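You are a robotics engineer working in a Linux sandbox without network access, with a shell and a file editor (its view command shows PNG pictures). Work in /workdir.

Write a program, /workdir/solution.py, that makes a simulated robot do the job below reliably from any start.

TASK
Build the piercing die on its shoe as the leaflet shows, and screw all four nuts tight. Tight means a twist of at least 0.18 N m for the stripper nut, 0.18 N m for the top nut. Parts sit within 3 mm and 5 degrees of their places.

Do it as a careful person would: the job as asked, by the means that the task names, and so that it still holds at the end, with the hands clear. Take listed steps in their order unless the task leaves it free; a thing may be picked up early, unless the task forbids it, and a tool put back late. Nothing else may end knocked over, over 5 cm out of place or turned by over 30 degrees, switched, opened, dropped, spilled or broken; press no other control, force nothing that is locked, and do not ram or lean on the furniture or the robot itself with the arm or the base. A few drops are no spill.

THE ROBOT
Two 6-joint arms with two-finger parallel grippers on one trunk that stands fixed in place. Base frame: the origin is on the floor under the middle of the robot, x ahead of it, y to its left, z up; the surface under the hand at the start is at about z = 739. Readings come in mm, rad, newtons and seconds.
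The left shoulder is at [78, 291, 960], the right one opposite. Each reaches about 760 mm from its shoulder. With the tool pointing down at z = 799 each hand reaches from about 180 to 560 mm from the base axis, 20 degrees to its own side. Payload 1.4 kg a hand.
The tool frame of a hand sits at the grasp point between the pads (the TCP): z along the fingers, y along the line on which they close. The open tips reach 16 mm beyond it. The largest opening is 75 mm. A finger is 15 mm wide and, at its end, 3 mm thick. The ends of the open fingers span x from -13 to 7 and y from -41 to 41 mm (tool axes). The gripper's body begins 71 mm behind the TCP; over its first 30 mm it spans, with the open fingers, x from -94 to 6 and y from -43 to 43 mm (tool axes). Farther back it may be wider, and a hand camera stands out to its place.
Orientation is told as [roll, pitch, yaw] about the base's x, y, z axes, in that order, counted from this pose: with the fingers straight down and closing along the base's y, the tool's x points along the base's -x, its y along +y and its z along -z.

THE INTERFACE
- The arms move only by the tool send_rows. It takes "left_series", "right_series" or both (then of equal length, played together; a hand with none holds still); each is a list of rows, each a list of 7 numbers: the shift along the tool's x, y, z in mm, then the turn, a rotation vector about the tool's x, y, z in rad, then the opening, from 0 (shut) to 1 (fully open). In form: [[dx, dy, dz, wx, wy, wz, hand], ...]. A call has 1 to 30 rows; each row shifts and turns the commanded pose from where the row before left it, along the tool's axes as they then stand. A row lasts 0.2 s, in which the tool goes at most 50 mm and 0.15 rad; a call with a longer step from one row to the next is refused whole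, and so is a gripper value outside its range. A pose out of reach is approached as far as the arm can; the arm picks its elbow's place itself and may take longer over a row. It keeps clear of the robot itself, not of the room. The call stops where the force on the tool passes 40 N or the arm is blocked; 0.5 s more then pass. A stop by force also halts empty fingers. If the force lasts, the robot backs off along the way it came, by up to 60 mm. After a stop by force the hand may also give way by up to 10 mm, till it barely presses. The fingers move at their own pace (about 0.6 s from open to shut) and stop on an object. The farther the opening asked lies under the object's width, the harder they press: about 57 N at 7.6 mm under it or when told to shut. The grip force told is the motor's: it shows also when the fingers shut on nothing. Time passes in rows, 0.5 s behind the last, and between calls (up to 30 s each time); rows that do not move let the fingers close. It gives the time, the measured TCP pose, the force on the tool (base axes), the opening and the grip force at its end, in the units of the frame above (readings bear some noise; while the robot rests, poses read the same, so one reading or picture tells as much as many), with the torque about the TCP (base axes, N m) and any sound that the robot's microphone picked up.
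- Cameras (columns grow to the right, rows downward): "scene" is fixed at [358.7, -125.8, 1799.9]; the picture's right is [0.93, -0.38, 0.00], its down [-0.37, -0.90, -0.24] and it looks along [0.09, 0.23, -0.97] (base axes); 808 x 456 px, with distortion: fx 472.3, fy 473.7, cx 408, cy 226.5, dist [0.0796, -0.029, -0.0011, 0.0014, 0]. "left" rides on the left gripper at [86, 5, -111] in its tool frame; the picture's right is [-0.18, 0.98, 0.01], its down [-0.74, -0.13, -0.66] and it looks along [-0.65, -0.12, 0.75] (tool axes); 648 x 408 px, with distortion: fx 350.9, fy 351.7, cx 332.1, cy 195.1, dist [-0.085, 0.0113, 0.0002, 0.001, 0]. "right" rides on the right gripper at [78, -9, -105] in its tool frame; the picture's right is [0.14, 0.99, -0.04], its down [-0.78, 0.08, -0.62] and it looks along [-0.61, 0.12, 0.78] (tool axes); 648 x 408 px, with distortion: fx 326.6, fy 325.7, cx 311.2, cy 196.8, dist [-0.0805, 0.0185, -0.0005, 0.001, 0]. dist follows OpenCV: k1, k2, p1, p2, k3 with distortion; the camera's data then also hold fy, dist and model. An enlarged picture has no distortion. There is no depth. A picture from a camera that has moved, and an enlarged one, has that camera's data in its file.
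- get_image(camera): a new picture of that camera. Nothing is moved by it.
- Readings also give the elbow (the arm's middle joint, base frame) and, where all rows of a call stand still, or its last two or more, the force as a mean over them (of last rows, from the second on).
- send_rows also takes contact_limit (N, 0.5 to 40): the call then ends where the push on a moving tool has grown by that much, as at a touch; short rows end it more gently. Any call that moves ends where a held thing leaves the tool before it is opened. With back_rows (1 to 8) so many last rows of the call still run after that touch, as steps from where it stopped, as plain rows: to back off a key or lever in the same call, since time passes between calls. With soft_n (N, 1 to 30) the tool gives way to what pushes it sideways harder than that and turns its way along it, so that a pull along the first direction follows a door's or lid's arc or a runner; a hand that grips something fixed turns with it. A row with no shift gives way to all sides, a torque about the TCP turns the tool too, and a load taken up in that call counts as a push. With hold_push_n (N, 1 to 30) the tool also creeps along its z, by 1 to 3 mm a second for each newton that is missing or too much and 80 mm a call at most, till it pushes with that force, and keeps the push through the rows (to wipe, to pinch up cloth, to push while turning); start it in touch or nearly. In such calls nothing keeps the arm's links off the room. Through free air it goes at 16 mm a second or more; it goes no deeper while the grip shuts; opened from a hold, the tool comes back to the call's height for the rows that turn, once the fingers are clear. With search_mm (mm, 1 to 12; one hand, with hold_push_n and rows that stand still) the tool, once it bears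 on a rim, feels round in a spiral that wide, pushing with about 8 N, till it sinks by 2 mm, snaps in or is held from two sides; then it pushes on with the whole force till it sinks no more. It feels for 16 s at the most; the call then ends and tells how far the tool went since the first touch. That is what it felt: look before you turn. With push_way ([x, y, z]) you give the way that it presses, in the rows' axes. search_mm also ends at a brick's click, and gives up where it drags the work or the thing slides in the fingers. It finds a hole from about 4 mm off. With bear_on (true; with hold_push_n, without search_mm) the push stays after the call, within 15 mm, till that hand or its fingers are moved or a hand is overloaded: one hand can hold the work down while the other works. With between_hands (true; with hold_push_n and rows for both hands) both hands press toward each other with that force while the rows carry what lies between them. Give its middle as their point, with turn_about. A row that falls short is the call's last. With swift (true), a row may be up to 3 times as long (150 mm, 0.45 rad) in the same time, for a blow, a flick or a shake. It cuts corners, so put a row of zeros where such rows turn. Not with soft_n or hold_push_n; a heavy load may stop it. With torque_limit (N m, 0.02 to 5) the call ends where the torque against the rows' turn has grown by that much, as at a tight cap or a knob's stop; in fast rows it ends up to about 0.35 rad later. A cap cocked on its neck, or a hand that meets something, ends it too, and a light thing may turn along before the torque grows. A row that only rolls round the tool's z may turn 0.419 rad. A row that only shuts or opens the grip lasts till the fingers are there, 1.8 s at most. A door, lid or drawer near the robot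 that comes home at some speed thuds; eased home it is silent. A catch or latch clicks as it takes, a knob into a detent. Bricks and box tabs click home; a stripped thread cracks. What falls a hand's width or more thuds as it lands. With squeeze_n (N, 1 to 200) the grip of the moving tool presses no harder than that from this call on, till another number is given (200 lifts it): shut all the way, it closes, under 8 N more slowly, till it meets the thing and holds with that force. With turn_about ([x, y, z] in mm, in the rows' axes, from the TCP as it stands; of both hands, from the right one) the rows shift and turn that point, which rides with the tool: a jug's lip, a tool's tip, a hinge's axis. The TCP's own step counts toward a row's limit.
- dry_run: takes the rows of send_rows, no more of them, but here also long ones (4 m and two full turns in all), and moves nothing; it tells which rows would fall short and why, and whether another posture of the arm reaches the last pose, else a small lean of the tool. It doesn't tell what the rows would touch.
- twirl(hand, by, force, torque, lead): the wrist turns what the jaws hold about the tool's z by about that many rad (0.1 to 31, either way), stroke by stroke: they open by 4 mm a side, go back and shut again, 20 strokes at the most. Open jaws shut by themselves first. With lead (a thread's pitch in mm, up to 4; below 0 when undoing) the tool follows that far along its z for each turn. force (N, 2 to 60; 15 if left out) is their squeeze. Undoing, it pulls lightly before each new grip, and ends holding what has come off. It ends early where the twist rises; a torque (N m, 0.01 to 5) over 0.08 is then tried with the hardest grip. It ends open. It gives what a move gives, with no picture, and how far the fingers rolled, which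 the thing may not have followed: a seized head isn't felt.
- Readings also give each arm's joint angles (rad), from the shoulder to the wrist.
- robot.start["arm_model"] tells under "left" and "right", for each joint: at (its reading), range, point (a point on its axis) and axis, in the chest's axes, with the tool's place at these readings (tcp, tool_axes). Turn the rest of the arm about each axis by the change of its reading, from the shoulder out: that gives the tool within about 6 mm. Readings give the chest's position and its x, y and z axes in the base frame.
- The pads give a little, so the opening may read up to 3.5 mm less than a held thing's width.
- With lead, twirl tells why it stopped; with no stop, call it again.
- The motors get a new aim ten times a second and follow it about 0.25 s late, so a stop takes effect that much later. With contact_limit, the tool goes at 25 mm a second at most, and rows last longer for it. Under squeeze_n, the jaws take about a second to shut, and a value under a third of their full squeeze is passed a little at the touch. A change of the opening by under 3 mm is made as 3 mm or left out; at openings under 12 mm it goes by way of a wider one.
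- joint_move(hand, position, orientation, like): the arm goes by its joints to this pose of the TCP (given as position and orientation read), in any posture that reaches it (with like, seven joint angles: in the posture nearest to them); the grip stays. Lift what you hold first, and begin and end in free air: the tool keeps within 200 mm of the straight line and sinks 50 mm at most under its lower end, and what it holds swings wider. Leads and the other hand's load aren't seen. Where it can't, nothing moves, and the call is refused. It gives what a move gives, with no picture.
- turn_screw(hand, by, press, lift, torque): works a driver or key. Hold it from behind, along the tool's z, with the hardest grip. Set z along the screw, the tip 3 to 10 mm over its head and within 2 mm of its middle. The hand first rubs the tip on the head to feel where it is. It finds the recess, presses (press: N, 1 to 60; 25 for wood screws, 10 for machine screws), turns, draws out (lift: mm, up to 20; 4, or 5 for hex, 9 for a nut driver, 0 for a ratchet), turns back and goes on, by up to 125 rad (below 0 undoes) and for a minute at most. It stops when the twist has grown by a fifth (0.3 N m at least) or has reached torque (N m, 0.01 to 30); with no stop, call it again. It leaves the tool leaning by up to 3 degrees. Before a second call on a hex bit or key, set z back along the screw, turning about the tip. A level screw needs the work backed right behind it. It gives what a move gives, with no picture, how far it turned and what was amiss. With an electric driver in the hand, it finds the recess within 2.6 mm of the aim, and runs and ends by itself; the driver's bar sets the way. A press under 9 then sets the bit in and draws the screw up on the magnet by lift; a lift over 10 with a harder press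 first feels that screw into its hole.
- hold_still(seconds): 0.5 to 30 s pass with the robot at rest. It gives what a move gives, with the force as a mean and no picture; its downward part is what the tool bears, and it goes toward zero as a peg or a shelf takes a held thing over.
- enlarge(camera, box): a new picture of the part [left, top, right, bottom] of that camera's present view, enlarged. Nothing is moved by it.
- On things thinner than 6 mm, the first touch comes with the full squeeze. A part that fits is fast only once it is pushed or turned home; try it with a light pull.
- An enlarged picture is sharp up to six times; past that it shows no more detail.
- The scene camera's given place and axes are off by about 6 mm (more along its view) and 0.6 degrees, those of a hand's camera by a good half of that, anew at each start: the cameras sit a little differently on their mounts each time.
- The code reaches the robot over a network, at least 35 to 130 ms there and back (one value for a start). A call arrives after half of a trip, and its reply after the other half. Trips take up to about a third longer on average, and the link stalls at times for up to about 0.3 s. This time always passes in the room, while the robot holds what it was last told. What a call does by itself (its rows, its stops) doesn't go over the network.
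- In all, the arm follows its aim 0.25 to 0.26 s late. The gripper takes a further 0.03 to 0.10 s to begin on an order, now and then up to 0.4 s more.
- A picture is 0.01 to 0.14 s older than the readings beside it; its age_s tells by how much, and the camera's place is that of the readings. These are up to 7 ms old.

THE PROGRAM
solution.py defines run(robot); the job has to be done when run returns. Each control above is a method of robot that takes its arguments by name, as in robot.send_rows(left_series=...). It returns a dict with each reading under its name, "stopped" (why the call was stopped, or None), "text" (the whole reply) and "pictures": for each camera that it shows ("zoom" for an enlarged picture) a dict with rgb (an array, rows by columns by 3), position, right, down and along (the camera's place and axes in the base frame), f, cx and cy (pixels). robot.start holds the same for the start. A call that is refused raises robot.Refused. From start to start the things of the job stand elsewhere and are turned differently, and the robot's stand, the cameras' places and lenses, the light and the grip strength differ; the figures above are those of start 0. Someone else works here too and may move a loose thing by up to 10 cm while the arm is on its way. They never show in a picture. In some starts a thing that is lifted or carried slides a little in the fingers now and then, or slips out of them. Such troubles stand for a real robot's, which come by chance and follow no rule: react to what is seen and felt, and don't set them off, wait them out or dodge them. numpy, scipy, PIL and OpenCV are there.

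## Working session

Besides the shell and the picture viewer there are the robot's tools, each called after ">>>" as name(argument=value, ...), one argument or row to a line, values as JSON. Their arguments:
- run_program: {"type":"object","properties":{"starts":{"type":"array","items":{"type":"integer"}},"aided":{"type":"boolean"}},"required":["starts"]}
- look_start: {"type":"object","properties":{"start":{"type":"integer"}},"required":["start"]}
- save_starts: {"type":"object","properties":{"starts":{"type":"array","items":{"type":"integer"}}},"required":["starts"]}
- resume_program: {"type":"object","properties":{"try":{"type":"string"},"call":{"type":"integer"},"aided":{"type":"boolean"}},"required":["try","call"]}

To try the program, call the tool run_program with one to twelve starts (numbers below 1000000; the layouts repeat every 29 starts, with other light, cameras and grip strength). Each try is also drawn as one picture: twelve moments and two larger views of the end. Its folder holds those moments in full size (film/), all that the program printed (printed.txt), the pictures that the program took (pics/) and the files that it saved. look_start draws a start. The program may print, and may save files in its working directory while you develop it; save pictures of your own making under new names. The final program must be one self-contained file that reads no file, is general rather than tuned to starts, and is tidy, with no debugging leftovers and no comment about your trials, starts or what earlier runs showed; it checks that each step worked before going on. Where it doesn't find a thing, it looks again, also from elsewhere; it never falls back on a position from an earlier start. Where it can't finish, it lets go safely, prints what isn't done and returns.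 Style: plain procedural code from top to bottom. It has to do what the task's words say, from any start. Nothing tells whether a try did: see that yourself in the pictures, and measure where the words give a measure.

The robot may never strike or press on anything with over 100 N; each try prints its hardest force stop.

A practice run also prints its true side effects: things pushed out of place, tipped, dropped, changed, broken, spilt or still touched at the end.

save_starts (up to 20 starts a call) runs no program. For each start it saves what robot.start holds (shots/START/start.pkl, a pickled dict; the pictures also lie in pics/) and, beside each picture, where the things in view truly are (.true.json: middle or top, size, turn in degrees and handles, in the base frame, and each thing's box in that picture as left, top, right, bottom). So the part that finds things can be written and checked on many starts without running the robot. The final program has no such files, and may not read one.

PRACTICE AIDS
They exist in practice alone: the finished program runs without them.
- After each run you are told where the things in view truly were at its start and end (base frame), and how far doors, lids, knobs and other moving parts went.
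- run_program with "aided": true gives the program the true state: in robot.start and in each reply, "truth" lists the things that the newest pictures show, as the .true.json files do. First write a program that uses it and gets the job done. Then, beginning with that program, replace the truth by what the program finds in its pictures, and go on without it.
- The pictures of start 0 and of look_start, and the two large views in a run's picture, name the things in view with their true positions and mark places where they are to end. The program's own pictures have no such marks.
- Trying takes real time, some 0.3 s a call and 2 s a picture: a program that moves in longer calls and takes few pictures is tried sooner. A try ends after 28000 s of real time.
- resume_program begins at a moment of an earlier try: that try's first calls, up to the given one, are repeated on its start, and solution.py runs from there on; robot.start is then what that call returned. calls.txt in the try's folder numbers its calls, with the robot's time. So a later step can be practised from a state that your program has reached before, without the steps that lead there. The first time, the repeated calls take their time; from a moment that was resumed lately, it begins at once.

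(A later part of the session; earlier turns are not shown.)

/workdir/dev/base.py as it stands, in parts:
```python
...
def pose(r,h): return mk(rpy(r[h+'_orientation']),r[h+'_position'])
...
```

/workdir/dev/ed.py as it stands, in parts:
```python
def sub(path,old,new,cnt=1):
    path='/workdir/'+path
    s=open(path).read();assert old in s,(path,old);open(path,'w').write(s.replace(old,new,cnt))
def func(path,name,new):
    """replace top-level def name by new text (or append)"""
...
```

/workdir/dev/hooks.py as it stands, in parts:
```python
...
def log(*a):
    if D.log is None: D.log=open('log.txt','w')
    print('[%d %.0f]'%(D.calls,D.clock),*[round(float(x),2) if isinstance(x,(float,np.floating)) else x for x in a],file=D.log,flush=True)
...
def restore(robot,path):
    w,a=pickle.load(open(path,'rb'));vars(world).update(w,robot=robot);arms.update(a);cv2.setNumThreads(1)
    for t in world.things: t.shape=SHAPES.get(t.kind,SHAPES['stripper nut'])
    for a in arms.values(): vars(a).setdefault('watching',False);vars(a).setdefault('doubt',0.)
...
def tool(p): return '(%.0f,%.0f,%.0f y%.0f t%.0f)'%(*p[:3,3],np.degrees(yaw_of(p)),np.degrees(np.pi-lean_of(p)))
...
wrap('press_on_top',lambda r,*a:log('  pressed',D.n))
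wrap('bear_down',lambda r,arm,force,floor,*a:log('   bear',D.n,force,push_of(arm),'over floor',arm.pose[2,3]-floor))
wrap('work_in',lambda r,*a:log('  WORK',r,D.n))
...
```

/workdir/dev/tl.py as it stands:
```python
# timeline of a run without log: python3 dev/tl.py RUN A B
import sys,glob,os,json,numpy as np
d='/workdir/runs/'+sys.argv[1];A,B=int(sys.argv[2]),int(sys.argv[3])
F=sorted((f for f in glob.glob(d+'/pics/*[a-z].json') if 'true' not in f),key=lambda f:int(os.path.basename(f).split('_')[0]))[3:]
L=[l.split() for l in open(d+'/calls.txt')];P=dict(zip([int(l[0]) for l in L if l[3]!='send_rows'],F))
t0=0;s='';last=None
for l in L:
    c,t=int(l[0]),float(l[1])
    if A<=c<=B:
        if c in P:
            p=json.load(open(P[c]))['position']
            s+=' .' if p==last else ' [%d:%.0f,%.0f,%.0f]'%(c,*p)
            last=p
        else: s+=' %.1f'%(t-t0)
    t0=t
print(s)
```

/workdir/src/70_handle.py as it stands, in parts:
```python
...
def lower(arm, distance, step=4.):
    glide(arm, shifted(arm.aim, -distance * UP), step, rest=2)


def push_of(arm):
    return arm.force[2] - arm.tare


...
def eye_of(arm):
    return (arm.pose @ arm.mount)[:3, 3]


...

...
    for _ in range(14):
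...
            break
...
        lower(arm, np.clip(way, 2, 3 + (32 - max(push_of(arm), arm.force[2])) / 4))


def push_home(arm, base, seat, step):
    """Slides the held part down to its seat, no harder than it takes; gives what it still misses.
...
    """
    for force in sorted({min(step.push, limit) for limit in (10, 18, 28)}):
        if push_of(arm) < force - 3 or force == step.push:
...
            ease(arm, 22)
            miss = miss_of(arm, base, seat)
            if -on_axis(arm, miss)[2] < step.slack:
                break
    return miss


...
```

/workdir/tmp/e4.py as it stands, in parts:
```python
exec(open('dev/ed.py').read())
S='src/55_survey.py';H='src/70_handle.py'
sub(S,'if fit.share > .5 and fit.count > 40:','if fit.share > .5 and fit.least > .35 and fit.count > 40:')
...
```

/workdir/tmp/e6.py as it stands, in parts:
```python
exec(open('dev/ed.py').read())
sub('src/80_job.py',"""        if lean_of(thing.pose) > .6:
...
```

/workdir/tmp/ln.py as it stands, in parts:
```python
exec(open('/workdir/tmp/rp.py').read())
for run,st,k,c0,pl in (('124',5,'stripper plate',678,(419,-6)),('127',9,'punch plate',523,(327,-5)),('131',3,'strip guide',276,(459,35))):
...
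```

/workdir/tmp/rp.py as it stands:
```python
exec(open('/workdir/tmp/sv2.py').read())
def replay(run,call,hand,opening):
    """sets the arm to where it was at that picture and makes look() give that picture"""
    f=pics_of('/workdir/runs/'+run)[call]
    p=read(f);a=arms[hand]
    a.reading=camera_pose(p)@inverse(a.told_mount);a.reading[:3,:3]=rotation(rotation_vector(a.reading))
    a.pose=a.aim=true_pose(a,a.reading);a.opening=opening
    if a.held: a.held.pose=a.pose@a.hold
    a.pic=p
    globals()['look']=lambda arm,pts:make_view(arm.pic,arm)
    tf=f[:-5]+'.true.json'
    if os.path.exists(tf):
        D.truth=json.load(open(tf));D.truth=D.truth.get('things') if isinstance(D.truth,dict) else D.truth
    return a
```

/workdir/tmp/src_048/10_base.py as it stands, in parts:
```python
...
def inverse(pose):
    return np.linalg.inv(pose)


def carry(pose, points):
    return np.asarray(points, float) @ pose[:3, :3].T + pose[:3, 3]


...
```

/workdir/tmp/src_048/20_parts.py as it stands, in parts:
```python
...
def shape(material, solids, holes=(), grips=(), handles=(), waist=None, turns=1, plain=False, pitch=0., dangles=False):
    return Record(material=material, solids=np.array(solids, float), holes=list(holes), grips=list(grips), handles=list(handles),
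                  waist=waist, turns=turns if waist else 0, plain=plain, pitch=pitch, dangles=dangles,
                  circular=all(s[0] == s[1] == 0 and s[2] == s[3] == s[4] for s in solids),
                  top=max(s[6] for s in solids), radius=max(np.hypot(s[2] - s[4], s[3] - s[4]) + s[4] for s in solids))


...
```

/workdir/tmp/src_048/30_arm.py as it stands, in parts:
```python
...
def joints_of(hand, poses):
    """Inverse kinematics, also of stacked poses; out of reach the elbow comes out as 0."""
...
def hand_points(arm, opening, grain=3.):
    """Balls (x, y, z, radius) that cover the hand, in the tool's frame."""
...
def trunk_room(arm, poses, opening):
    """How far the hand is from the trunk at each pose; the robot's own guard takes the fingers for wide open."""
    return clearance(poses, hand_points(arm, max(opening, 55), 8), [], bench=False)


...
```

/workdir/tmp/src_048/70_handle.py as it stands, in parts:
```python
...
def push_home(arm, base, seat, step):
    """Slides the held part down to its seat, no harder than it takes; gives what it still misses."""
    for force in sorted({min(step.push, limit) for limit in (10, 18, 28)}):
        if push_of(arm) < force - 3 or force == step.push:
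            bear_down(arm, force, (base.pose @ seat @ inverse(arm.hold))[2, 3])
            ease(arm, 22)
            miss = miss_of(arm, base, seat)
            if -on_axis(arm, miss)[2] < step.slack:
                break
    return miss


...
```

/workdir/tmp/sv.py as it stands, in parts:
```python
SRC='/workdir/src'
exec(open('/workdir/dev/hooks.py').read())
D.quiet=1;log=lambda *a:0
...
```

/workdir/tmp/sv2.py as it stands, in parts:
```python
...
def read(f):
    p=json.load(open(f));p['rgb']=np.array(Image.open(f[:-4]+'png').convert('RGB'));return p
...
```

```bash
cd /workdir
cat > tmp/e7.py <<'EOF'
exec(open('dev/ed.py').read())
func('src/70_handle.py','bear_down','''def bear_down(arm, force, floor, beyond=12.):
    """Lowers the hand till it pushes with a force, or is so far beyond the floor: the tool's height at which the free way should end."""
    for _ in range(14):
        free = arm.pose[2, 3] - floor
        if push_of(arm) > force or arm.force[2] > 32 or free < -beyond:
            break
        way = min(max(free + 2, (force + 2 - push_of(arm)) / 1.8), free + beyond + 1)
        lower(arm, np.clip(way, 2, 3 + (32 - max(push_of(arm), arm.force[2])) / 4))
''')
sub('src/70_handle.py','''    """Slides the held part down to its seat, no harder than it takes; gives what it still misses."""
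''','''    """Slides the held part down to its seat, no harder than it takes; gives what it still misses.
    Fingers that hold a part by its very top stop short of the die.
    """
''')
sub('src/70_handle.py',"bear_down(arm, force, (base.pose @ seat @ inverse(arm.hold))[2, 3])","bear_down(arm, force, (base.pose @ seat @ inverse(arm.hold))[2, 3], -1.5 if arm.held.shape.dangles else 12)")
sub('dev/hooks.py',"lambda r,arm,force,floor:log('   bear'","lambda r,arm,force,floor,*a:log('   bear'")
EOF
python3 tmp/e7.py; python3 dev/tl.py 048_start201 540 800 | sed 's/\[\([0-9]*\):\([0-9,-]*\)\] \[[0-9]*:\2\]/[\1:\2] ./g'; grep -h -B3 -A3 " bear " runs/046_start*/log.txt | grep -A1 -B1 "bear [0-9]* 8 " | grep "bear [4-9] 8" | awk '{print $6,$9}' | tr '\n' ';'
```

```text
 1.5 1.2 1.0 [543:345,26,922] . 1.3 1.4 5.4 1.0 1.9 4.6 [551:344,24,923] . 1.4 1.2 7.1 0.8 1.8 4.6 [559:347,24,920] [560:347,24,921] 1.1 1.4 1.2 5.8 1.1 1.8 4.6 [568:344,24,922] . 1.4 1.3 8.2 1.0 1.8 4.7 [576:346,22,921] . 1.1 1.2 1.4 8.6 0.8 1.8 4.7 [585:344,22,919] . 1.3 1.4 9.8 1.1 1.8 4.7 [593:346,26,920] . 1.4 1.3 5.6 1.0 1.8 4.6 [601:343,26,918] [602:344,26,918] 1.3 1.4 6.6 1.0 1.8 2.5 [609:276,152,929] . 1.5 1.0 3.0 1.0 1.6 2.9 [617:266,128,941] . [619:266,128,940] 3.2 [621:434,306,966] 1.7 1.2 1.0 [625:439,301,939] 1.9 1.0 [628:442,300,891] 1.1 1.6 2.5 [632:438,301,926] 3.4 [634:348,182,928] . 4.0 1.9 [638:352,181,918] [639:291,-172,968] [640:352,181,918] 2.2 [642:347,182,908] [643:291,-172,968] [644:347,182,908] 2.4 1.4 [647:348,180,899] [648:291,-172,968] [649:348,180,899] 2.1 1.4 [652:348,181,889] [653:291,-172,968] [654:348,181,889] 1.8 1.2 2.0 3.9 2.8 [660:406,255,976] . . 3.6 [664:450,355,962] 1.5 1.0 [667:451,354,942] 1.9 [669:452,353,893] 1.0 1.4 2.4 [673:449,353,927] 5.9 [675:222,90,927] . 4.8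 2.3 [679:218,93,902] [680:399,-214,974] [681:218,93,902] 1.8 1.4 [684:220,93,895] [685:399,-214,974] [686:220,93,895] 1.9 1.4 [689:217,93,888] [690:399,-215,974] [691:217,93,888] 2.0 1.4 [694:212,93,881] [695:399,-215,974] [696:212,93,881] 1.9 1.5 [699:214,93,879] [700:399,-215,974] [701:214,93,879] 2.1 1.4 [704:216,91,868] [705:399,-215,974] [706:216,91,868] 3.0 1.4 [709:214,90,846] 1.6 [711:215,87,851] [712:399,-215,974] [713:214,86,852] 2.6 [715:192,86,893] 4.9 2.7 2.6 2.7 2.5 3.4 1.4 1.6 1.6 1.6 1.6 [727:223,70,788] 1.6 1.5 2.3 4.6 4.2 [733:269,72,991] 1.3 1.4 4.3 3.8 [738:286,104,1026] 3.9 [740:368,137,902] 6.6 6.6 1.5 [744:379,41,936] 1.7 [746:383,42,906] 1.4 1.0 1.0 [750:382,42,896] 1.1 1.0 1.0 1.1 1.0 1.4 2.4 [758:382,33,918] 5.1 1.4 1.6 1.6 1.6 1.7 1.6 [766:405,-131,784] 1.6 1.4 2.0 3.3 [771:294,-55,989] 2.6 [773:376,-96,977] 3.2 [775:342,-13,953] 1.8 1.0 [778:343,-9,923] 1.8 [780:343,-9,877] 1.4 2.4 [783:342,-11,913] 3.6 [785:230,34,917] . 4.0 1.9 [789:238,34,909] [790:205,400,964] [791:238,34,909] 2.1 1.4 [794:236,32,892] [795:205,400,964] [796:236,32,892] 2.1 1.6 [799:237,32,881] [800:205,400,964]
9.5 0.25;8.53 0.85;13.77 0.09;11.32 -1.36;11.77 0.38;10.26 1.56;9.73 1.09;12.82 -1.67;11.22 2.02;9.55 2.82;11.95 -2.92;13.91 -3.15;9.95 0.49;11.36 -0.27;9.8 -1.91;9.87 -1.15;12.42 2.29;13.39 -0.18;8.59 0.65;11.16 -0.75;8.29 -3.31;8.13 -0.63;12.63 -0.49;11.52 1.75;8.75 1.42;10.98 3.44;10.84 -0.1;9.6 -4.54;11.25 -2.39;9.11 0.95;10.86 0.51;12.72 -2.01;13.08 -2.92;11.28 2.14;9.04 1.62;9.13 -0.34;14.17 -2.4;11.49 3.52;11.13 1.34;11.77 -2.79;12.95 0.02;8.34 0.81;13.09 -0.07;11.59 -1.34;11.63 -0.45;13.05 1.81;12.78 -2.21;9.19 1.61;8.32 1.66;9.93 -1.49;
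```

```bash
cd /workdir; python3 dev/sh.py 5 048_start201 c669 c673 c675 c676 c679 c680 c684 c685 c695 c705 c709 c712 c715 c727 c738
```

```text
(no output)
```

View /workdir/tmp/a.png

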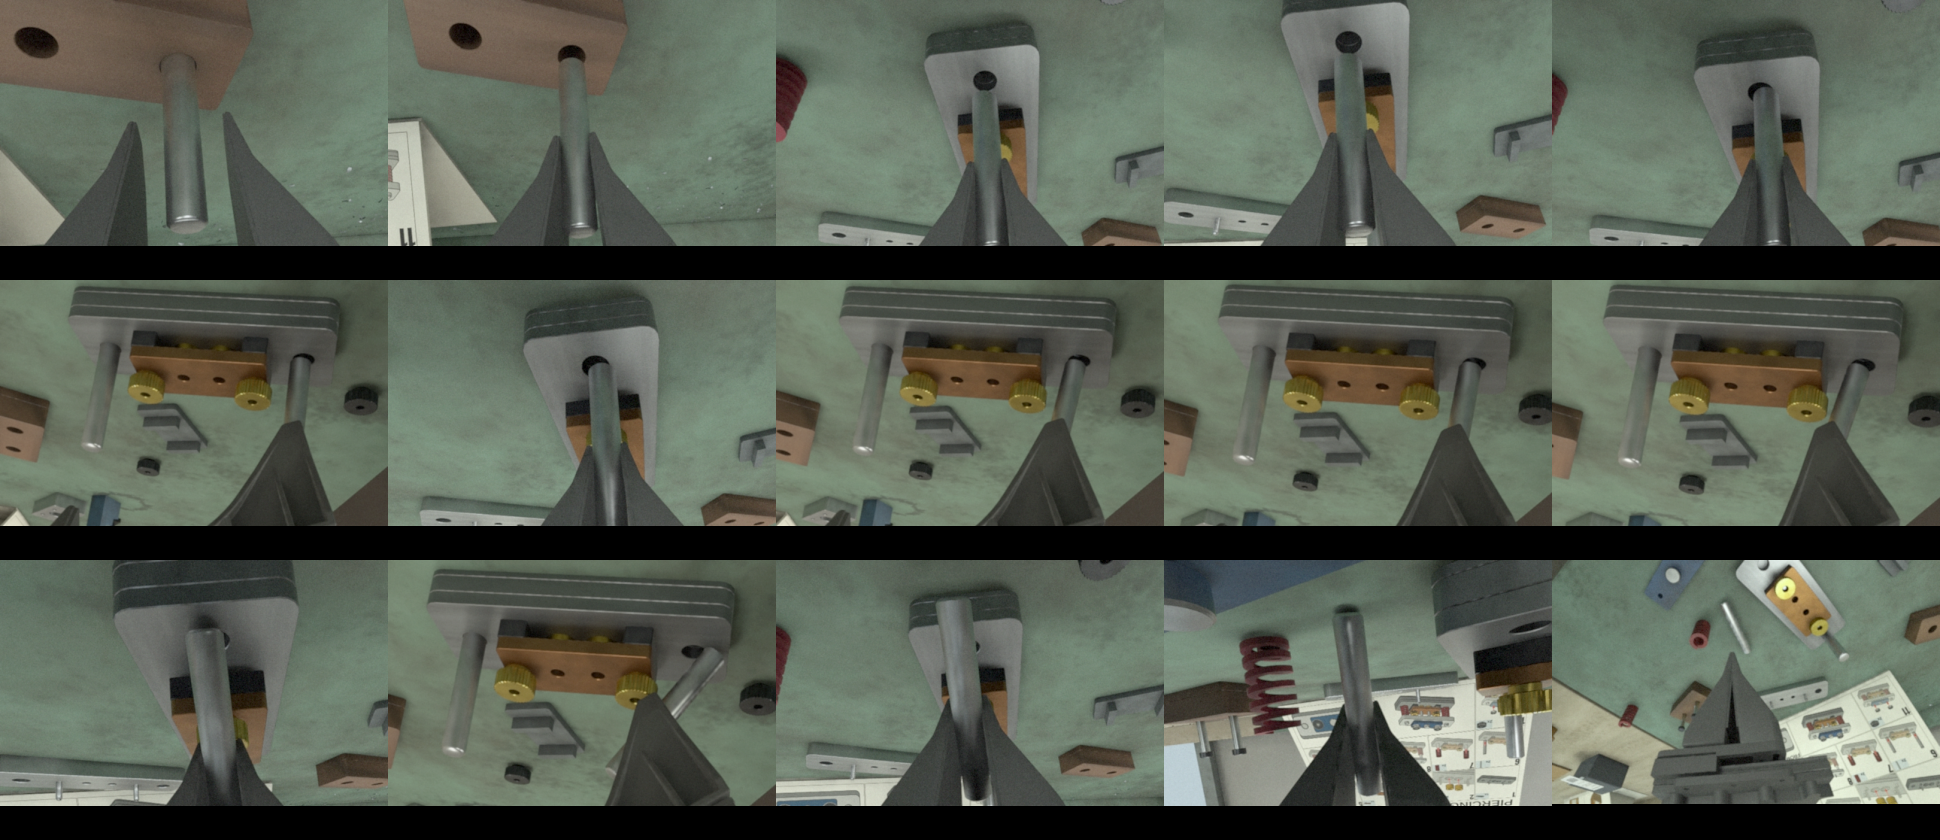

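```bash
cd /workdir; cat > tmp/q.py <<'EOF'
exec(open('/workdir/tmp/rp.py').read())
restore(None,'/workdir/runs/047_start126/state_survey.pkl');a=arms['right']
print(world.table,np.degrees(a.offset),a.mount[:3,3])
for c in (441,445,447,452,457):
    try: a=replay('047_start126',c,'right',40)
    except KeyError: continue
    b=hand_points(a,42);b=b[b[:,3]>0];P=carry(a.pose,b[:,:3])
    print(c,tool(a.pose),'reading',tool(a.reading),'eye',eye_of(a),'read eye',(a.reading@a.mount)[:3,3],'trunk',trunk_room(a,a.pose[None],42),'wrist',carry(a.pose,WRIST_IN_TOOL),np.degrees(joints_of('right',a.pose)))
EOF
python3 tmp/q.py; ls runs/047_start126/film; python3 dev/sh.py 2 047_start126 f5 f6 048_start201 f8 f9
```

```text
719.9922942095095 [ 1.61  0.24  1.73 -5.75 -0.98 -5.29] [  87.65   -7.26 -108.91]
441 (314,-44,786 y-11 t35) reading (313,-56,805 y-9 t38) eye [302.8  -50.09 925.67] read eye [309.45 -67.72 944.84] trunk [30.] wrist [442.5  -69.55 897.5 ] [ 31.07  63.33  53.88  76.24  22.8  -36.31]
445 (313,-43,770 y-12 t35) reading (312,-55,789 y-10 t38) eye [301.73 -47.73 909.63] read eye [308.59 -65.17 928.69] trunk [30.] wrist [441.17 -69.14 881.56] [ 31.2   65.09  54.33  73.89  22.87 -37.31]
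447 (312,-43,771 y-12 t35) reading (312,-55,790 y-10 t39) eye [302.49 -47.23 910.68] read eye [309.41 -64.66 929.83] trunk [30.] wrist [441.71 -68.87 881.71] [ 31.2   65.37  53.78  74.62  22.89 -37.34]
457 (311,-42,770 y-11 t36) reading (310,-55,789 y-9 t39) eye [301.72 -46.75 909.37] read eye [308.84 -64.1  928.56] trunk [30.] wrist [440.87 -67.32 879.33] [ 31.42  65.88  53.4   75.02  22.96 -37.03]
00_0s.png
01_55s.png
02_108s.png
03_188s.png
04_298s.png
05_458s.png
06_651s.png
07_793s.png
08_962s.png
09_1151s.png
10_1417s.png
11_1729s.png
```

View /workdir/tmp/a.png

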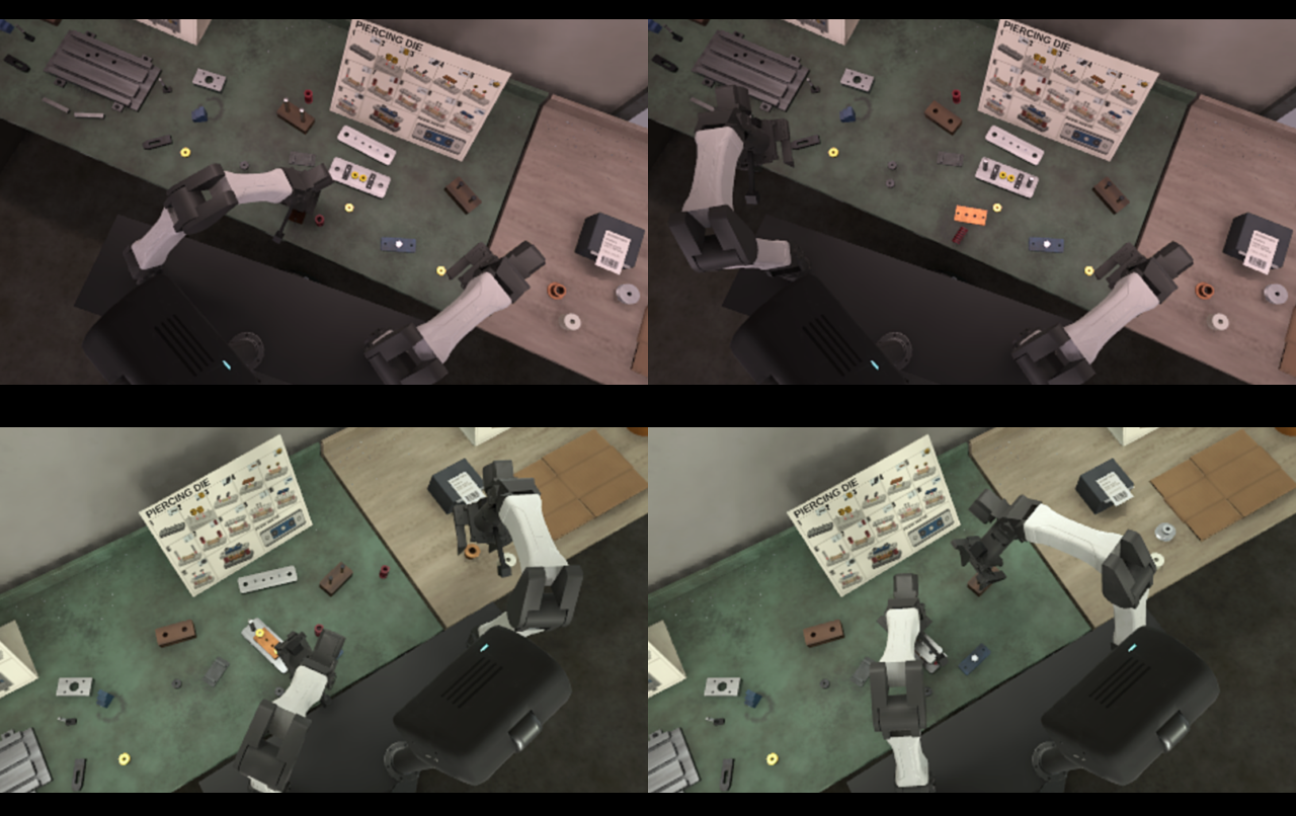

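```bash
cd /workdir && python3 dev/build.py && wc src/*.py solution.py && cat src/70_handle.py
```

```text
2323 lines
   102    318   2458 src/10_base.py
   116   1048   6973 src/20_parts.py
   273   1914  14382 src/30_arm.py
   345   2530  19216 src/40_vision.py
   159    965   8084 src/50_calib.py
   423   3017  23465 src/55_survey.py
   227   1774  13298 src/60_plan.py
   549   3498  25589 src/70_handle.py
   124    586   5112 src/80_job.py
  2323  15650 118582 solution.py
  4641  31300 237159 total

# --------------------------------------------------------- handling parts

SWINGS = (0, -.12, .12, -.25, .25)      # by how much a part may have swung between the pads


def steer(arm, goal, tolerance=1.5, tries=3):
    """Brings the tool itself, not only its aim, to a goal nearby; gives how far off it stays."""
    for attempt in range(tries):
        miss = difference(arm.pose, goal)
        if length(miss[:3]) < tolerance and length(miss[3:]) < .012 * tolerance or attempt and length(arm.force) > 25:
            break
        if glide(arm, stepped(arm.aim, miss * (.7 if attempt else 1)))['stopped']:
            break
    return length(difference(arm.pose, goal)[:3])


def lower(arm, distance, step=4.):
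    glide(arm, shifted(arm.aim, -distance * UP), step, rest=2)


def push_of(arm):
    return arm.force[2] - arm.tare


def ease(arm, force):
    """Takes back the push on the work till it is at most that."""
    for _ in range(4):
        if push_of(arm) > force:
            lower(arm, -max(2, (push_of(arm) - force + 2) / 1.5))


def rise_clear(arm):
    """Draws the fingers straight up till they are over all that stands near them."""
    tip = carry(arm.aim, TIP)
    tops = [top_of(thing) for thing in world.things if length((middle_of(thing) - tip)[:2]) < thing.shape.radius + 40]
    glide(arm, within_reach(arm, shifted(arm.aim, (max(tops + [tip[2]]) + 20 - tip[2]) * UP)))


def let_go(arm, gap=7.):
    arm.held = None
    ease(arm, 5)
    set_grip(arm, arm.width + gap)


def clear_enough(fit, thing):
    """Whether a fit shows the thing; bright rods mirror their surroundings and show less of their outline."""
    return fit.count > 12 and fit.share > (.22 if thing.kind in RACKS else .38)


def best_fit(view, thing, spread, reach, shifts=()):
    """Seeks a thing near its expected pose, also at the given shifts from it, and fits its edges.
    A plate that fits poorly may be off by one of its holes, so it is tried further along, too.
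    """
    starts = [search_picture(view, thing, reach, depths=[depth]) for depth in ((1, .97, 1.03) if reach > 10 else (1,))]
    starts += [shifted(thing.pose, shift) for shift in shifts]
    found = max((fit_thing([view], thing, spread, start=start) for start in starts), key=lambda fit: fit.share)
    if thing.shape.radius > 40 and found.share < .55:
        expected, centre, needed = thing.pose, found.pose, max(found.share + .12, .5)
        for along in np.array([-24, -12, 12, 24]) * world.scale:
            thing.pose = centre @ frame([along, 0, 0])
            other = fit_thing([view], thing, spread, start=search_picture(view, thing, 6))
            if other.share > max(needed, found.share) and other.count > .7 * found.count:
                found = other
        thing.pose = expected
    return found


def locate(arm, thing, reach, floor=-4.):
    """Measures a thing that lies free, no lower than a floor over the bench. Its lean is known, though a long thing shows the camera's."""
    view = look_at(arm, thing, box_corners(thing, reach + 2))
    if thing.kind in RACKS and lean_of(thing.pose) > .6:        # it mirrors the bench along its edges
        if match_patch(view, thing, reach, (0, -.2, .2)) < .3:
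            raise Missing(thing)
    else:
        sway = .015 if thing.shape.radius > 40 else 1e-4
        found = best_fit(view, thing, [reach, reach, 3, sway, sway, .1], reach)
        if not clear_enough(found, thing):
            raise Missing(thing)
        thing.pose = turned(found.pose, difference(found.pose, thing.pose)[3:] * [1, 1, 0])
    thing.pose = at_height(thing.pose, view, thing.pose[2, 3] + max(0, world.table + floor - box_corners(thing)[:, 2].min()))


def grip_part(grasp):
    """Brings the fingers round a part by sight and shuts them; if that fails, they are drawn up open."""
    arm, thing, start = grasp.arm, grasp.thing, grasp.thing.pose
    park(other_arm(arm))
    over = top_of(thing) - carry(thing.pose @ grasp.frame, TIP)[2]
    arm.grip, arm.tare = grasp.opening, 0.
    travel(arm, shifted(thing.pose @ grasp.frame, (over + 30) * UP))
    try:
        for reach, height in ((22, over + 5), (5, 0)):
            locate(arm, thing, reach)
            steer(arm, within_reach(arm, shifted(thing.pose @ grasp.frame, height * UP)), 2.5)
        floor = -4.
        if (arm.pose - thing.pose @ grasp.frame)[2, 3] > 2.5 and push_of(arm) > 9:     # the fingers feel where the bench is
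            ease(arm, 7)
            floor = min(carry(arm.pose, TIP)[2] - world.table, 14)
        with suppress(Missing):
            locate(arm, thing, 5, floor)
        if steer(arm, thing.pose @ grasp.frame, 1.4, 8) > 3:
            raise Unfinished('the fingers do not get round the %s' % thing.kind)
        hold = inverse(arm.pose) @ thing.pose
        set_grip(arm, 0, squeeze_n=200)
        if not -5 < arm.opening - grasp.width < 2 or arm.opening < .5 * grasp.width:
            raise Missing(thing)
    except (Missing, Unfinished):
        thing.pose = start
        set_grip(arm, grasp.opening)
        rise_clear(arm)
        raise
    arm.held, arm.hold, arm.width = thing, between_pads(hold, grasp), grasp.width


def lift_part(arm):
    glide(arm, shifted(arm.aim, lift_for(arm.held) * UP), 8, rest=2)
    check_hold(arm)


def between_pads(hold, grasp):
    """A part's pose in the tool's frame once the pads have closed on it and lined it up."""
    point = carry(grasp.frame, TIP)
    normal = hold[:3, :3] @ grasp.frame[:3, 1]
    hold = turned(hold, np.cross(normal, [0, 1, 0]), carry(hold, point))
    return shifted(hold, [0, -carry(hold, point)[1], 0])


def eye_of(arm):
    return (arm.pose @ arm.mount)[:3, 3]


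def hold_at(arm, pose):
    arm.hold, arm.held.pose = inverse(arm.pose) @ pose, pose


def pads_of(arm):
    return arm.pose @ frame([0, 0, 12])


def check_hold(arm, free=True):
    """Looks at the held part and takes note where it has slid or swung in the fingers; more widely if it hangs free."""
    thing, expected, pads = arm.held, arm.held.pose, pads_of(arm)
    sliding = free and thing.shape.plain and lean_of(expected) < .5     # a long rod can slide far along its axis
    corners = box_corners(thing, 8)
    view = look_at(arm, thing, np.vstack([corners, corners - 25 * sliding * UP]))
    about = level(pads) if sliding else pads
    found = fit_thing([view], thing, [.7, .7, .7 + 3 * sliding, .01, .015, .01], start=search_picture(view, thing, 4 if free else 1.5), about=about)
    slides = [(slid, 0) for slid in (-7, 7, 14, 21, 28, 35) if sliding]
    for slid, swung in slides + [(0, swung) for swung in SWINGS if thing.shape.dangles or free and found.share < .55]:
        thing.pose = turned(expected @ frame(-slid * UP), swung * pads[:3, 1], pads[:3, 3])
        spread = [.7, .7, 4, .01, .03, .01] if slid else [2, .7, 2, .02, .06, .02]
        other = fit_thing([view], thing, spread, start=search_picture(view, thing, 4 if slid else 9), about=about)
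        if other.share > found.share + .06 and other.count > .7 * found.count:
            found = other
    thing.pose = expected
    if clear_enough(found, thing) and edge_shift(view, thing, found.pose) > .4:
        sight = unit(pads[:3, 3] - eye_of(arm))
        doubtful = sight * [1, 1, not sliding]
        slid = carry(found.pose @ inverse(expected), pads[:3, 3]) - pads[:3, 3]
        hold_at(arm, shifted(found.pose, -(.8 if free else 1) * (slid @ doubtful) / (sight @ doubtful) * sight))


def side_view(arm, known, sought):
    """A picture of two things from the other hand, its pose set right by the known one; None if that hand doesn't see it."""
    if other_arm(arm).watching:
        view = look(other_arm(arm), np.vstack([box_corners(known, 12), box_corners(sought, 12)]))
        view.hands.append((arm.pose, arm.opening))
        found = best_fit(view, known, [15, 15, 15, .02, .02, .02], 20)
        if clear_enough(found, known):
            view.pose = known.pose @ inverse(found.pose) @ view.pose
            return view


def cross_check_hold(arm, base):
    """Measures the held part against the die with the cameras of both hands; tells whether that worked."""
    thing, expected, pads = arm.held, arm.held.pose, pads_of(arm)
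    side = side_view(arm, base, thing)
    if not side:
        return False
    views = [look_at(arm, thing, box_corners(thing, 8)), prepared(side, thing.kind, length(middle_of(thing) - side.pose[:3, 3]))]
    fits = []
    for swung in SWINGS:
        thing.pose = turned(expected, swung * pads[:3, 1], pads[:3, 3])
        fits.append(fit_thing(views, thing, [3, 1, 3, .03, .1, .03], (5, 3, 1.5, .8), about=pads))
    found = max(fits, key=lambda fit: (fit.share - .3) * fit.count)
    hold_at(arm, found.pose if clear_enough(found, thing) else expected)
    return clear_enough(found, thing)


def cross_sight_die(arm, base):
    """Measures the die against the held part that hides it, with the other hand's camera."""
    side = side_view(arm, arm.held, base)
    if side:
        move_die(base, level(base.pose))
        away = unit((middle_of(base) - side.pose[:3, 3]) * [1, 1, 0])
        found = best_fit(side, base, [10, 10, 3, .008, .008, .02], 18, np.outer(np.arange(-12, 13, 4), away))
        if clear_enough(found, base):
            move_die(base, found.pose)


def set_down(arm, goal):
    """Lowers the held part onto the bench till it bears, and lets go."""
    thing = arm.held
    park(other_arm(arm))
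    lowest = carry(goal @ inverse(thing.pose), box_corners(thing))[:, 2].min()
    travel(arm, shifted(goal @ inverse(arm.hold), (world.table + 14 - lowest) * UP))
    lower(arm, 3)
    arm.tare = arm.force[2]
    for _ in range(9):
        if push_of(arm) < 5:
            lower(arm, 4)
    check_hold(arm)
    if lean_of(thing.pose) < .2:
        hold_at(arm, level(thing.pose))
    let_go(arm, 18)
    rise_clear(arm)


def sight_die(arm, base, reach=7., sway=.006):
    """Measures the part that the next one goes on, and with it all that is built so far; tells whether it shows."""
    start, fits = standing(base), []
    view = look(arm, box_corners(base, reach + 2))
    for yaw in (0, -.07, .07, -.14, .14, -.21) if reach > 10 else (0,):
        if not any(fit.share > .55 for fit in fits):
            move_die(base, turned(start, yaw * UP))
            fits.append(best_fit(view, base, [reach, reach, 3, sway, sway, .004 * reach], reach))
    found = max(fits, key=lambda fit: fit.share)
    move_die(base, found.pose if clear_enough(found, base) else start)
    return clear_enough(found, base)


def reach_die(arm, base, goal):
    """Takes the hand to a pose, given as a function, from which it sees the die; seeks the die if it does not."""
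    for _ in range(2):
        travel(arm, goal())
        if sight_die(arm, base, 18):
            return
        find_die(base, arm)
    raise Unfinished('the %s does not show from the hand' % base.kind)


def approach(arm, base, entry):
    """Carries the held part over its place, by way of a stop at the side if it hides the die."""
    over = lambda: shifted(level(base.pose) @ entry @ inverse(arm.hold), 18 * UP)
    aside = 60 * (arm.held.shape.radius > 40) * np.sign(over()[:3, 1] @ (SHOULDERS[arm.hand] - over()[:3, 3]))
    park(other_arm(arm))
    reach_die(arm, base, lambda: over() @ frame([0, aside, 0]))
    check_hold(arm)
    if aside:
        glide(arm, stepped(over(), difference(arm.pose, arm.aim)), 10)


def post_watcher(worker, place):
    arm = other_arm(worker)
    lookout = best_lookout(arm, worker, place)
    if lookout is not None:
        with suppress(Unfinished):
            travel(arm, lookout)
            arm.watching = True


def peck(arm, line, top, bottom, sway):
    """Lifts the part to a height on a line and sets it down along it, taking up the arm's slack from one side."""
    side = sway * np.cross(UP, unit((line[:3, 3] - SHOULDERS[arm.hand]) * [1, 1, 0]))
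    lifted = shifted(arm.aim, max(0, line[2, 3] + top - 2 - arm.aim[2, 3]) * UP)
    path = [arm.aim, lifted, shifted(line, top * UP + side), shifted(line, (top - 4) * UP), shifted(line, bottom * UP)]
    play(arm, paced(path, 6, .1), 2)


def hides_die(thing):
    return thing.shape.radius > 60


def miss_of(arm, base, seat, free=False):
    """The move that would take the held part to its seat, by sight. With one camera, some doubt stays along its line of sight."""
    arm.doubt = 0.
    if hides_die(arm.held):
        check_hold(arm, free)
        cross_sight_die(arm, base)
    else:
        if not sight_die(arm, base):
            ease(arm, 6)
            if not sight_die(arm, base, 18, .02):
                raise Unfinished('the %s is out of sight' % base.kind)
        if not cross_check_hold(arm, base):
            check_hold(arm, free)
            arm.doubt = 4.
    return difference(arm.held.pose, base.pose @ seat)


def on_axis(arm, miss):
    """A miss, with the doubt along the line of sight used to bring the part as near to its axis as may be."""
    sight = unit(arm.held.pose[:3, 3] - eye_of(arm))
    return miss[:3] - np.clip(miss[:2] @ sight[:2] / (sight[:2] @ sight[:2] + .01), -arm.doubt, arm.doubt) * sight


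def bear_down(arm, force, floor, beyond=12.):
    """Lowers the hand till it pushes with a force, or is so far beyond the floor: the tool's height at which the free way should end."""
    for _ in range(14):
        free = arm.pose[2, 3] - floor
        if push_of(arm) > force or arm.force[2] > 32 or free < -beyond:
            break
        way = min(max(free + 2, (force + 2 - push_of(arm)) / 1.8), free + beyond + 1)
        lower(arm, np.clip(way, 2, 3 + (32 - max(push_of(arm), arm.force[2])) / 4))


def push_home(arm, base, seat, step):
    """Slides the held part down to its seat, no harder than it takes; gives what it still misses.
    Fingers that hold a part by its very top stop short of the die.
    """
    for force in sorted({min(step.push, limit) for limit in (10, 18, 28)}):
        if push_of(arm) < force - 3 or force == step.push:
            bear_down(arm, force, (base.pose @ seat @ inverse(arm.hold))[2, 3], -1.5 if arm.held.shape.dangles else 12)
            ease(arm, 22)
            miss = miss_of(arm, base, seat)
            if -on_axis(arm, miss)[2] < step.slack:
                break
    return miss


def press_on_top(arm, thing, goal, force):
    """Presses a part that was just let go home with the finger tips, following it down to its goal if it has slid there."""
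    lower(arm, carry(arm.aim, TIP)[2] - top_of(thing) - 12, 8)
    set_grip(arm, arm.width / 2)
    arm.tare = arm.force[2]
    bear_down(arm, force, arm.pose[2, 3] - 12 + (goal - thing.pose)[2, 3])
    ease(arm, 12)
    if arm.opening > arm.width / 2 + 2:
        let_go(arm)


def work_in(arm, base, seat, entry, step):
    """Sets the held part on its place again and again, corrected by sight and ever more widely, and slides it down
    wherever it sinks in. A nut is only set on the middle of its stud. Tells whether it worked.
    """
    thing, nut, dangles = arm.held, step.kind.endswith('nut'), arm.held.shape.dangles
    touch = 3 if dangles else min(step.push, 10)
    line = stepped(base.pose @ seat @ inverse(arm.hold), difference(arm.pose, arm.aim))
    miss = difference(thing.pose, base.pose @ seat)
    if -miss[2] > entry + 4:
        peck(arm, line, entry + 16, entry + 7, 3)
        arm.tare = arm.force[2]
        miss = miss_of(arm, base, seat, True)
        line = shifted(line, (miss[2] + entry + 7) * UP)
    ledge = -miss[2] if -miss[2] < entry - 6 else entry
    depth, stalls = max(touch / 2, 3), 0
    for attempt in range(20):
        inside = ledge < entry
        gain = max(.4, 1 / (1 + attempt / 2), 1 - 2.5 / (length(miss[:2]) + .1))
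        turn = gain * miss[3:] * [.5, .5, 0 if thing.shape.circular else 1]
        shift = gain * miss[:3] * [1, 1, 0] / max(1, inside * length(miss[:2]) / 2)
        line = shifted(turned(line, turn, carry(line, arm.hold[:3, 3])), shift)
        way = np.array([np.cos(2.4 * attempt), np.sin(2.4 * attempt), 0])
        scatter = (not inside and not nut) * .6 * np.sqrt(max(attempt - 2, 0)) * way
        rocked = turned(line, inside * .012 * (attempt % 3) * way, carry(line, arm.hold[:3, 3]) + (entry - ledge) * UP)
        hold = arm.hold
        peck(arm, shifted(rocked, scatter), ledge + (5 if inside else 8), ledge - depth, 0 if inside else 3)
        depth = min(depth + np.clip((touch - push_of(arm)) / 3, -2, 2), touch + 3)
        if push_of(arm) < touch - 3.5 and not dangles:
            lower(arm, 3)
        miss = miss_of(arm, base, seat)
        aside, height = length(on_axis(arm, miss)[:2]), -on_axis(arm, miss)[2]
        sunk = entry - max(height, -miss[2])
        if aside > 6 or lean_of(thing.pose) > .45:
            break
        if nut and length(miss[:2]) < 1.2 and push_of(arm) > 3 and abs(miss[2] + entry) < 2.5:
            return True
        if not nut and (sunk > 4 or aside < 2 and (inside or sunk > 1.7)):
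            miss = push_home(arm, base, seat, step)
            height = -on_axis(arm, miss)[2]
            if height < step.slack + min(.25 * stalls, 1.5):
                return True
            ledge, stalls = height if height < entry - 6 else entry, stalls + 1
        if dangles:
            line = line @ hold @ inverse(arm.hold)
            miss[3:] = difference(arm.pose @ hold, base.pose @ seat)[3:]
        sight = thing.pose[:3, 3] - eye_of(arm)
        slide = miss[:3] - on_axis(arm, miss) if ledge < entry else (push_of(arm) > 2.5) * (miss[2] + entry - .3) * sight / sight[2]
        slide *= min(1, arm.doubt / (length(slide) + 1e-6))
        hold_at(arm, shifted(thing.pose, .5 * slide))
        miss[:3] += scatter - .75 * slide
    return False


def insert(arm, base, seat, entry, step):
    """Takes the held part over its place and works it in, afresh from above if that goes wrong.
    Where one camera is not enough, the other hand looks on from the side.
    """
    thing = arm.held
    for attempt in range(6 if thing.kind in RACKS else 3):
        if attempt or length(difference(thing.pose, base.pose @ seat)[:2]) > 4:
            lift_part(arm)
            approach(arm, base, seat @ frame(entry * UP))
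        if attempt == 1 or step.watched:
            post_watcher(arm, (middle_of(base) + middle_of(thing)) / 2)
        with suppress(Unfinished):
            if work_in(arm, base, seat, entry, step):
                return
    raise Unfinished('the %s does not go onto its place' % thing.kind)


def height_on_axis(arm, thing, base, seat, highest):
    """Looks at the die and for a free part on the axis of its seat; gives how high over the seat it is."""
    for reach in (7, 18):
        if sight_die(arm, base, reach):
            thing.pose = base.pose @ seat
            corners = box_corners(thing, 8)
            view = look_at(arm, thing, np.vstack([corners, corners + highest * UP]))
            fits = [fit_thing([view], thing, [.1, .1, 30, .01, .01, .1], (2, 1.2, .8), shifted(thing.pose, rise * UP))
                    for rise in np.arange(0, highest + 1, 3)]
            found = max(fits, key=lambda fit: (fit.share - .2) * fit.count)
            offset = (inverse(thing.pose) @ found.pose)[:3, 3]
            if clear_enough(found, thing) and length(offset[:2]) < 2.5:
                thing.pose = found.pose
                return offset[2]
    raise Missing(thing)


def look_closely(arm, base, place, height):
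    """Looks at a place on the die from another side than the hand has been on, and measures the die; gives the hand."""
    arm = view_over(place, height, .3, arm, .9 if arm else 0)
    if not sight_die(arm, base, 14):
        find_die(base, arm)
    return arm


def inspect(arm, thing, base, seat, entry):
    """Makes sure that a part that was let go is home. The higher its top, the less exactly that shows."""
    top = carry(base.pose @ seat, thing.shape.top * world.scale * UP)
    place = (top + carry(base.pose, [.4 * seat[0, 3], 0, solids_of(base)[0, 6]])) / 2
    limit = 2.3 + ((top[2] - base.pose[2, 3]) / 70) ** 2 + thing.shape.pitch
    look_closely(arm, base, place, 55 + top[2] - place[2])
    with suppress(Missing):
        if height_on_axis(arm, thing, base, seat, 9) < limit:
            return
    if height_on_axis(arm, thing, base, seat, entry + 3) > limit:
        raise Unfinished('the %s does not go home' % thing.kind)


# -------------------------------------------------------------------- nuts

PITCH = 1.
TIGHT = .18
HOVER = 15.     # by how much the fingers rise to get over a nut
# A stroke: how far it turns in all and in one row, the fingers' squeeze, and the twist at which it stops.
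Stroke = namedtuple('Stroke', 'sweep pace squeeze twist')
TIGHTENING = Stroke(.55, .08, 200, .9)


def swing(arm, nut, angle, pace, sink=0., **limits):
    """Turns the hand about a nut's axis."""
    axis = nut.pose[:3, 3] + (arm.aim - arm.pose)[:3, 3]
    parts = gentle(3 + int(abs(angle) / pace))
    return play(arm, [shifted(turned(arm.aim, part * angle * UP, axis), -part * sink * UP) for part in parts], 1, swift=True, **limits)


def nut_on_stud(kind, base, seat):
    """The nut that a close look shows on a stud already, or None."""
    for nut in loose(kind):
        if lies_on_die(nut):
            locate(look_closely(None, base, middle_of(nut), 70), nut, 22)
            if any(length(difference(nut.pose, other.pose)[:2]) < 9 for other in fitted(kind)):
                raise Missing(nut)
            if length(difference(nut.pose, base.pose @ seat)[:2]) < 9:
                return nut


def holds_fast(arm, base, seat, entry):
    """Tells whether the held nut stays on its stud under a light pull; in doubt, whether it does not budge under a second one."""
    eased = shifted(arm.aim, max(0, push_of(arm)) / 1.5 * UP)
    miss = np.zeros(3)      # unseen, the nut counts as fast, since the die might come up with it
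    for pull in (3, 7):
        glide(arm, shifted(eased, pull * UP), 4, rest=2)
        before = miss
        with suppress(Unfinished):
            miss = miss_of(arm, base, seat)[:3]
        if -miss[2] < entry + .5 and length(miss[:2]) < 1.5:
            break
        if -miss[2] > entry + 4 or pull > 3 and length(miss - before) > 1.5:
            return False
    glide(arm, eased, 4, rest=2)
    return True


def start_nut(arm, base, seat, entry, step):
    """Sets the held nut on its stud and turns it till it has taken the thread."""
    nut = arm.held
    for _ in range(6):
        insert(arm, base, seat, entry, step)
        park(other_arm(arm))
        poses = np.array([turned(arm.pose, -angle * UP, nut.pose[:3, 3]) for angle in np.arange(.2, 1.75, .1)])
        room = .1 * np.cumprod(pose_costs(arm, poses, arm.width, 0, obstacles(nut)) < 20).sum()
        swing(arm, nut, -max(room, .8), .12)
        if holds_fast(arm, base, seat, entry):
            return
    raise Unfinished('the %s does not take its thread' % nut.kind)


def turn_nut(arm, nut, stroke):
    """Grips a nut, turns it clockwise and lets go. Gives the twist at the end of a whole stroke, and whether it was stopped."""
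    twist, stopped = 0., False
    set_grip(arm, 0, 1, squeeze_n=stroke.squeeze)
    if abs(arm.opening - arm.width + 1) < 4:
        reply = swing(arm, nut, -stroke.sweep, stroke.pace, PITCH * stroke.sweep / (2 * np.pi), torque_limit=stroke.twist)
        stopped = bool(reply['stopped'])
        if not stopped and length(arm.force) < 20:
            twist = arm.torque[2]
    set_grip(arm, arm.width + 10, 1)
    return twist, stopped


def screw_down(nut, base, seat, entry):
    """Runs a started nut down to its seat with a light grip and tightens it with a hard one; gives the hand that did it.
    The twist counts as far as it exceeds that of the free strokes, which is the joints' friction.
    """
    nut.pose = shifted(base.pose @ seat, (entry - 1) * UP)
    plan = best_strokes(nut)
    if plan.sweep < .6:
        raise Unfinished('there is no room to turn the %s' % nut.kind)
    arm, height, idle, firm = plan.arm, entry - 1, [.05], 0
    stroke = running = Stroke(plan.sweep, .2, 35, .11)
    start = lambda rise: upright(carry(base.pose @ seat, (height + rise) * UP), (stroke.sweep - plan.sweep) / 2) @ plan.frame
    park(other_arm(arm))
    arm.width = nut.shape.grips[0][3] * world.scale
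    reach_die(arm, base, lambda: start(25))
    set_grip(arm, arm.width + 10)
    steer(arm, start(HOVER), 2)
    try:
        for count in range(int(60 / running.sweep) + 16):
            seen = height_on_axis(arm, nut, base, seat, entry + 2)
            height = np.clip(height + (.3 if count else .8) * (seen - height), 0, entry)
            steer(arm, start(HOVER), 4)
            if steer(arm, start(0), 2.2) > 5 or arm.force[2] > 13:
                raise Unfinished('the fingers do not get round the %s' % nut.kind)
            twist, stopped = turn_nut(arm, nut, stroke)
            if 0 < twist < .1:
                idle.append(twist)
            twist -= np.median(idle)
            if stroke is TIGHTENING and seen < 3 and twist > TIGHT + .02:
                firm += 1
                if firm == 3 or twist > TIGHT + .1:
                    return arm
            height = max(0, height - PITCH * stroke.sweep / (2 * np.pi))
            stroke = TIGHTENING if stopped or twist > .1 or seen < 1 and stroke is running else running
            lower(arm, -HOVER, 8)
            swing(arm, nut, (yaw_of(plan.frame) - yaw_of(arm.pose) + .5) % (2 * np.pi) - .5 + (stroke.sweep - plan.sweep) / 2, .25)
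    finally:
        rise_clear(arm)
    raise Unfinished('the %s does not come tight' % nut.kind)
```

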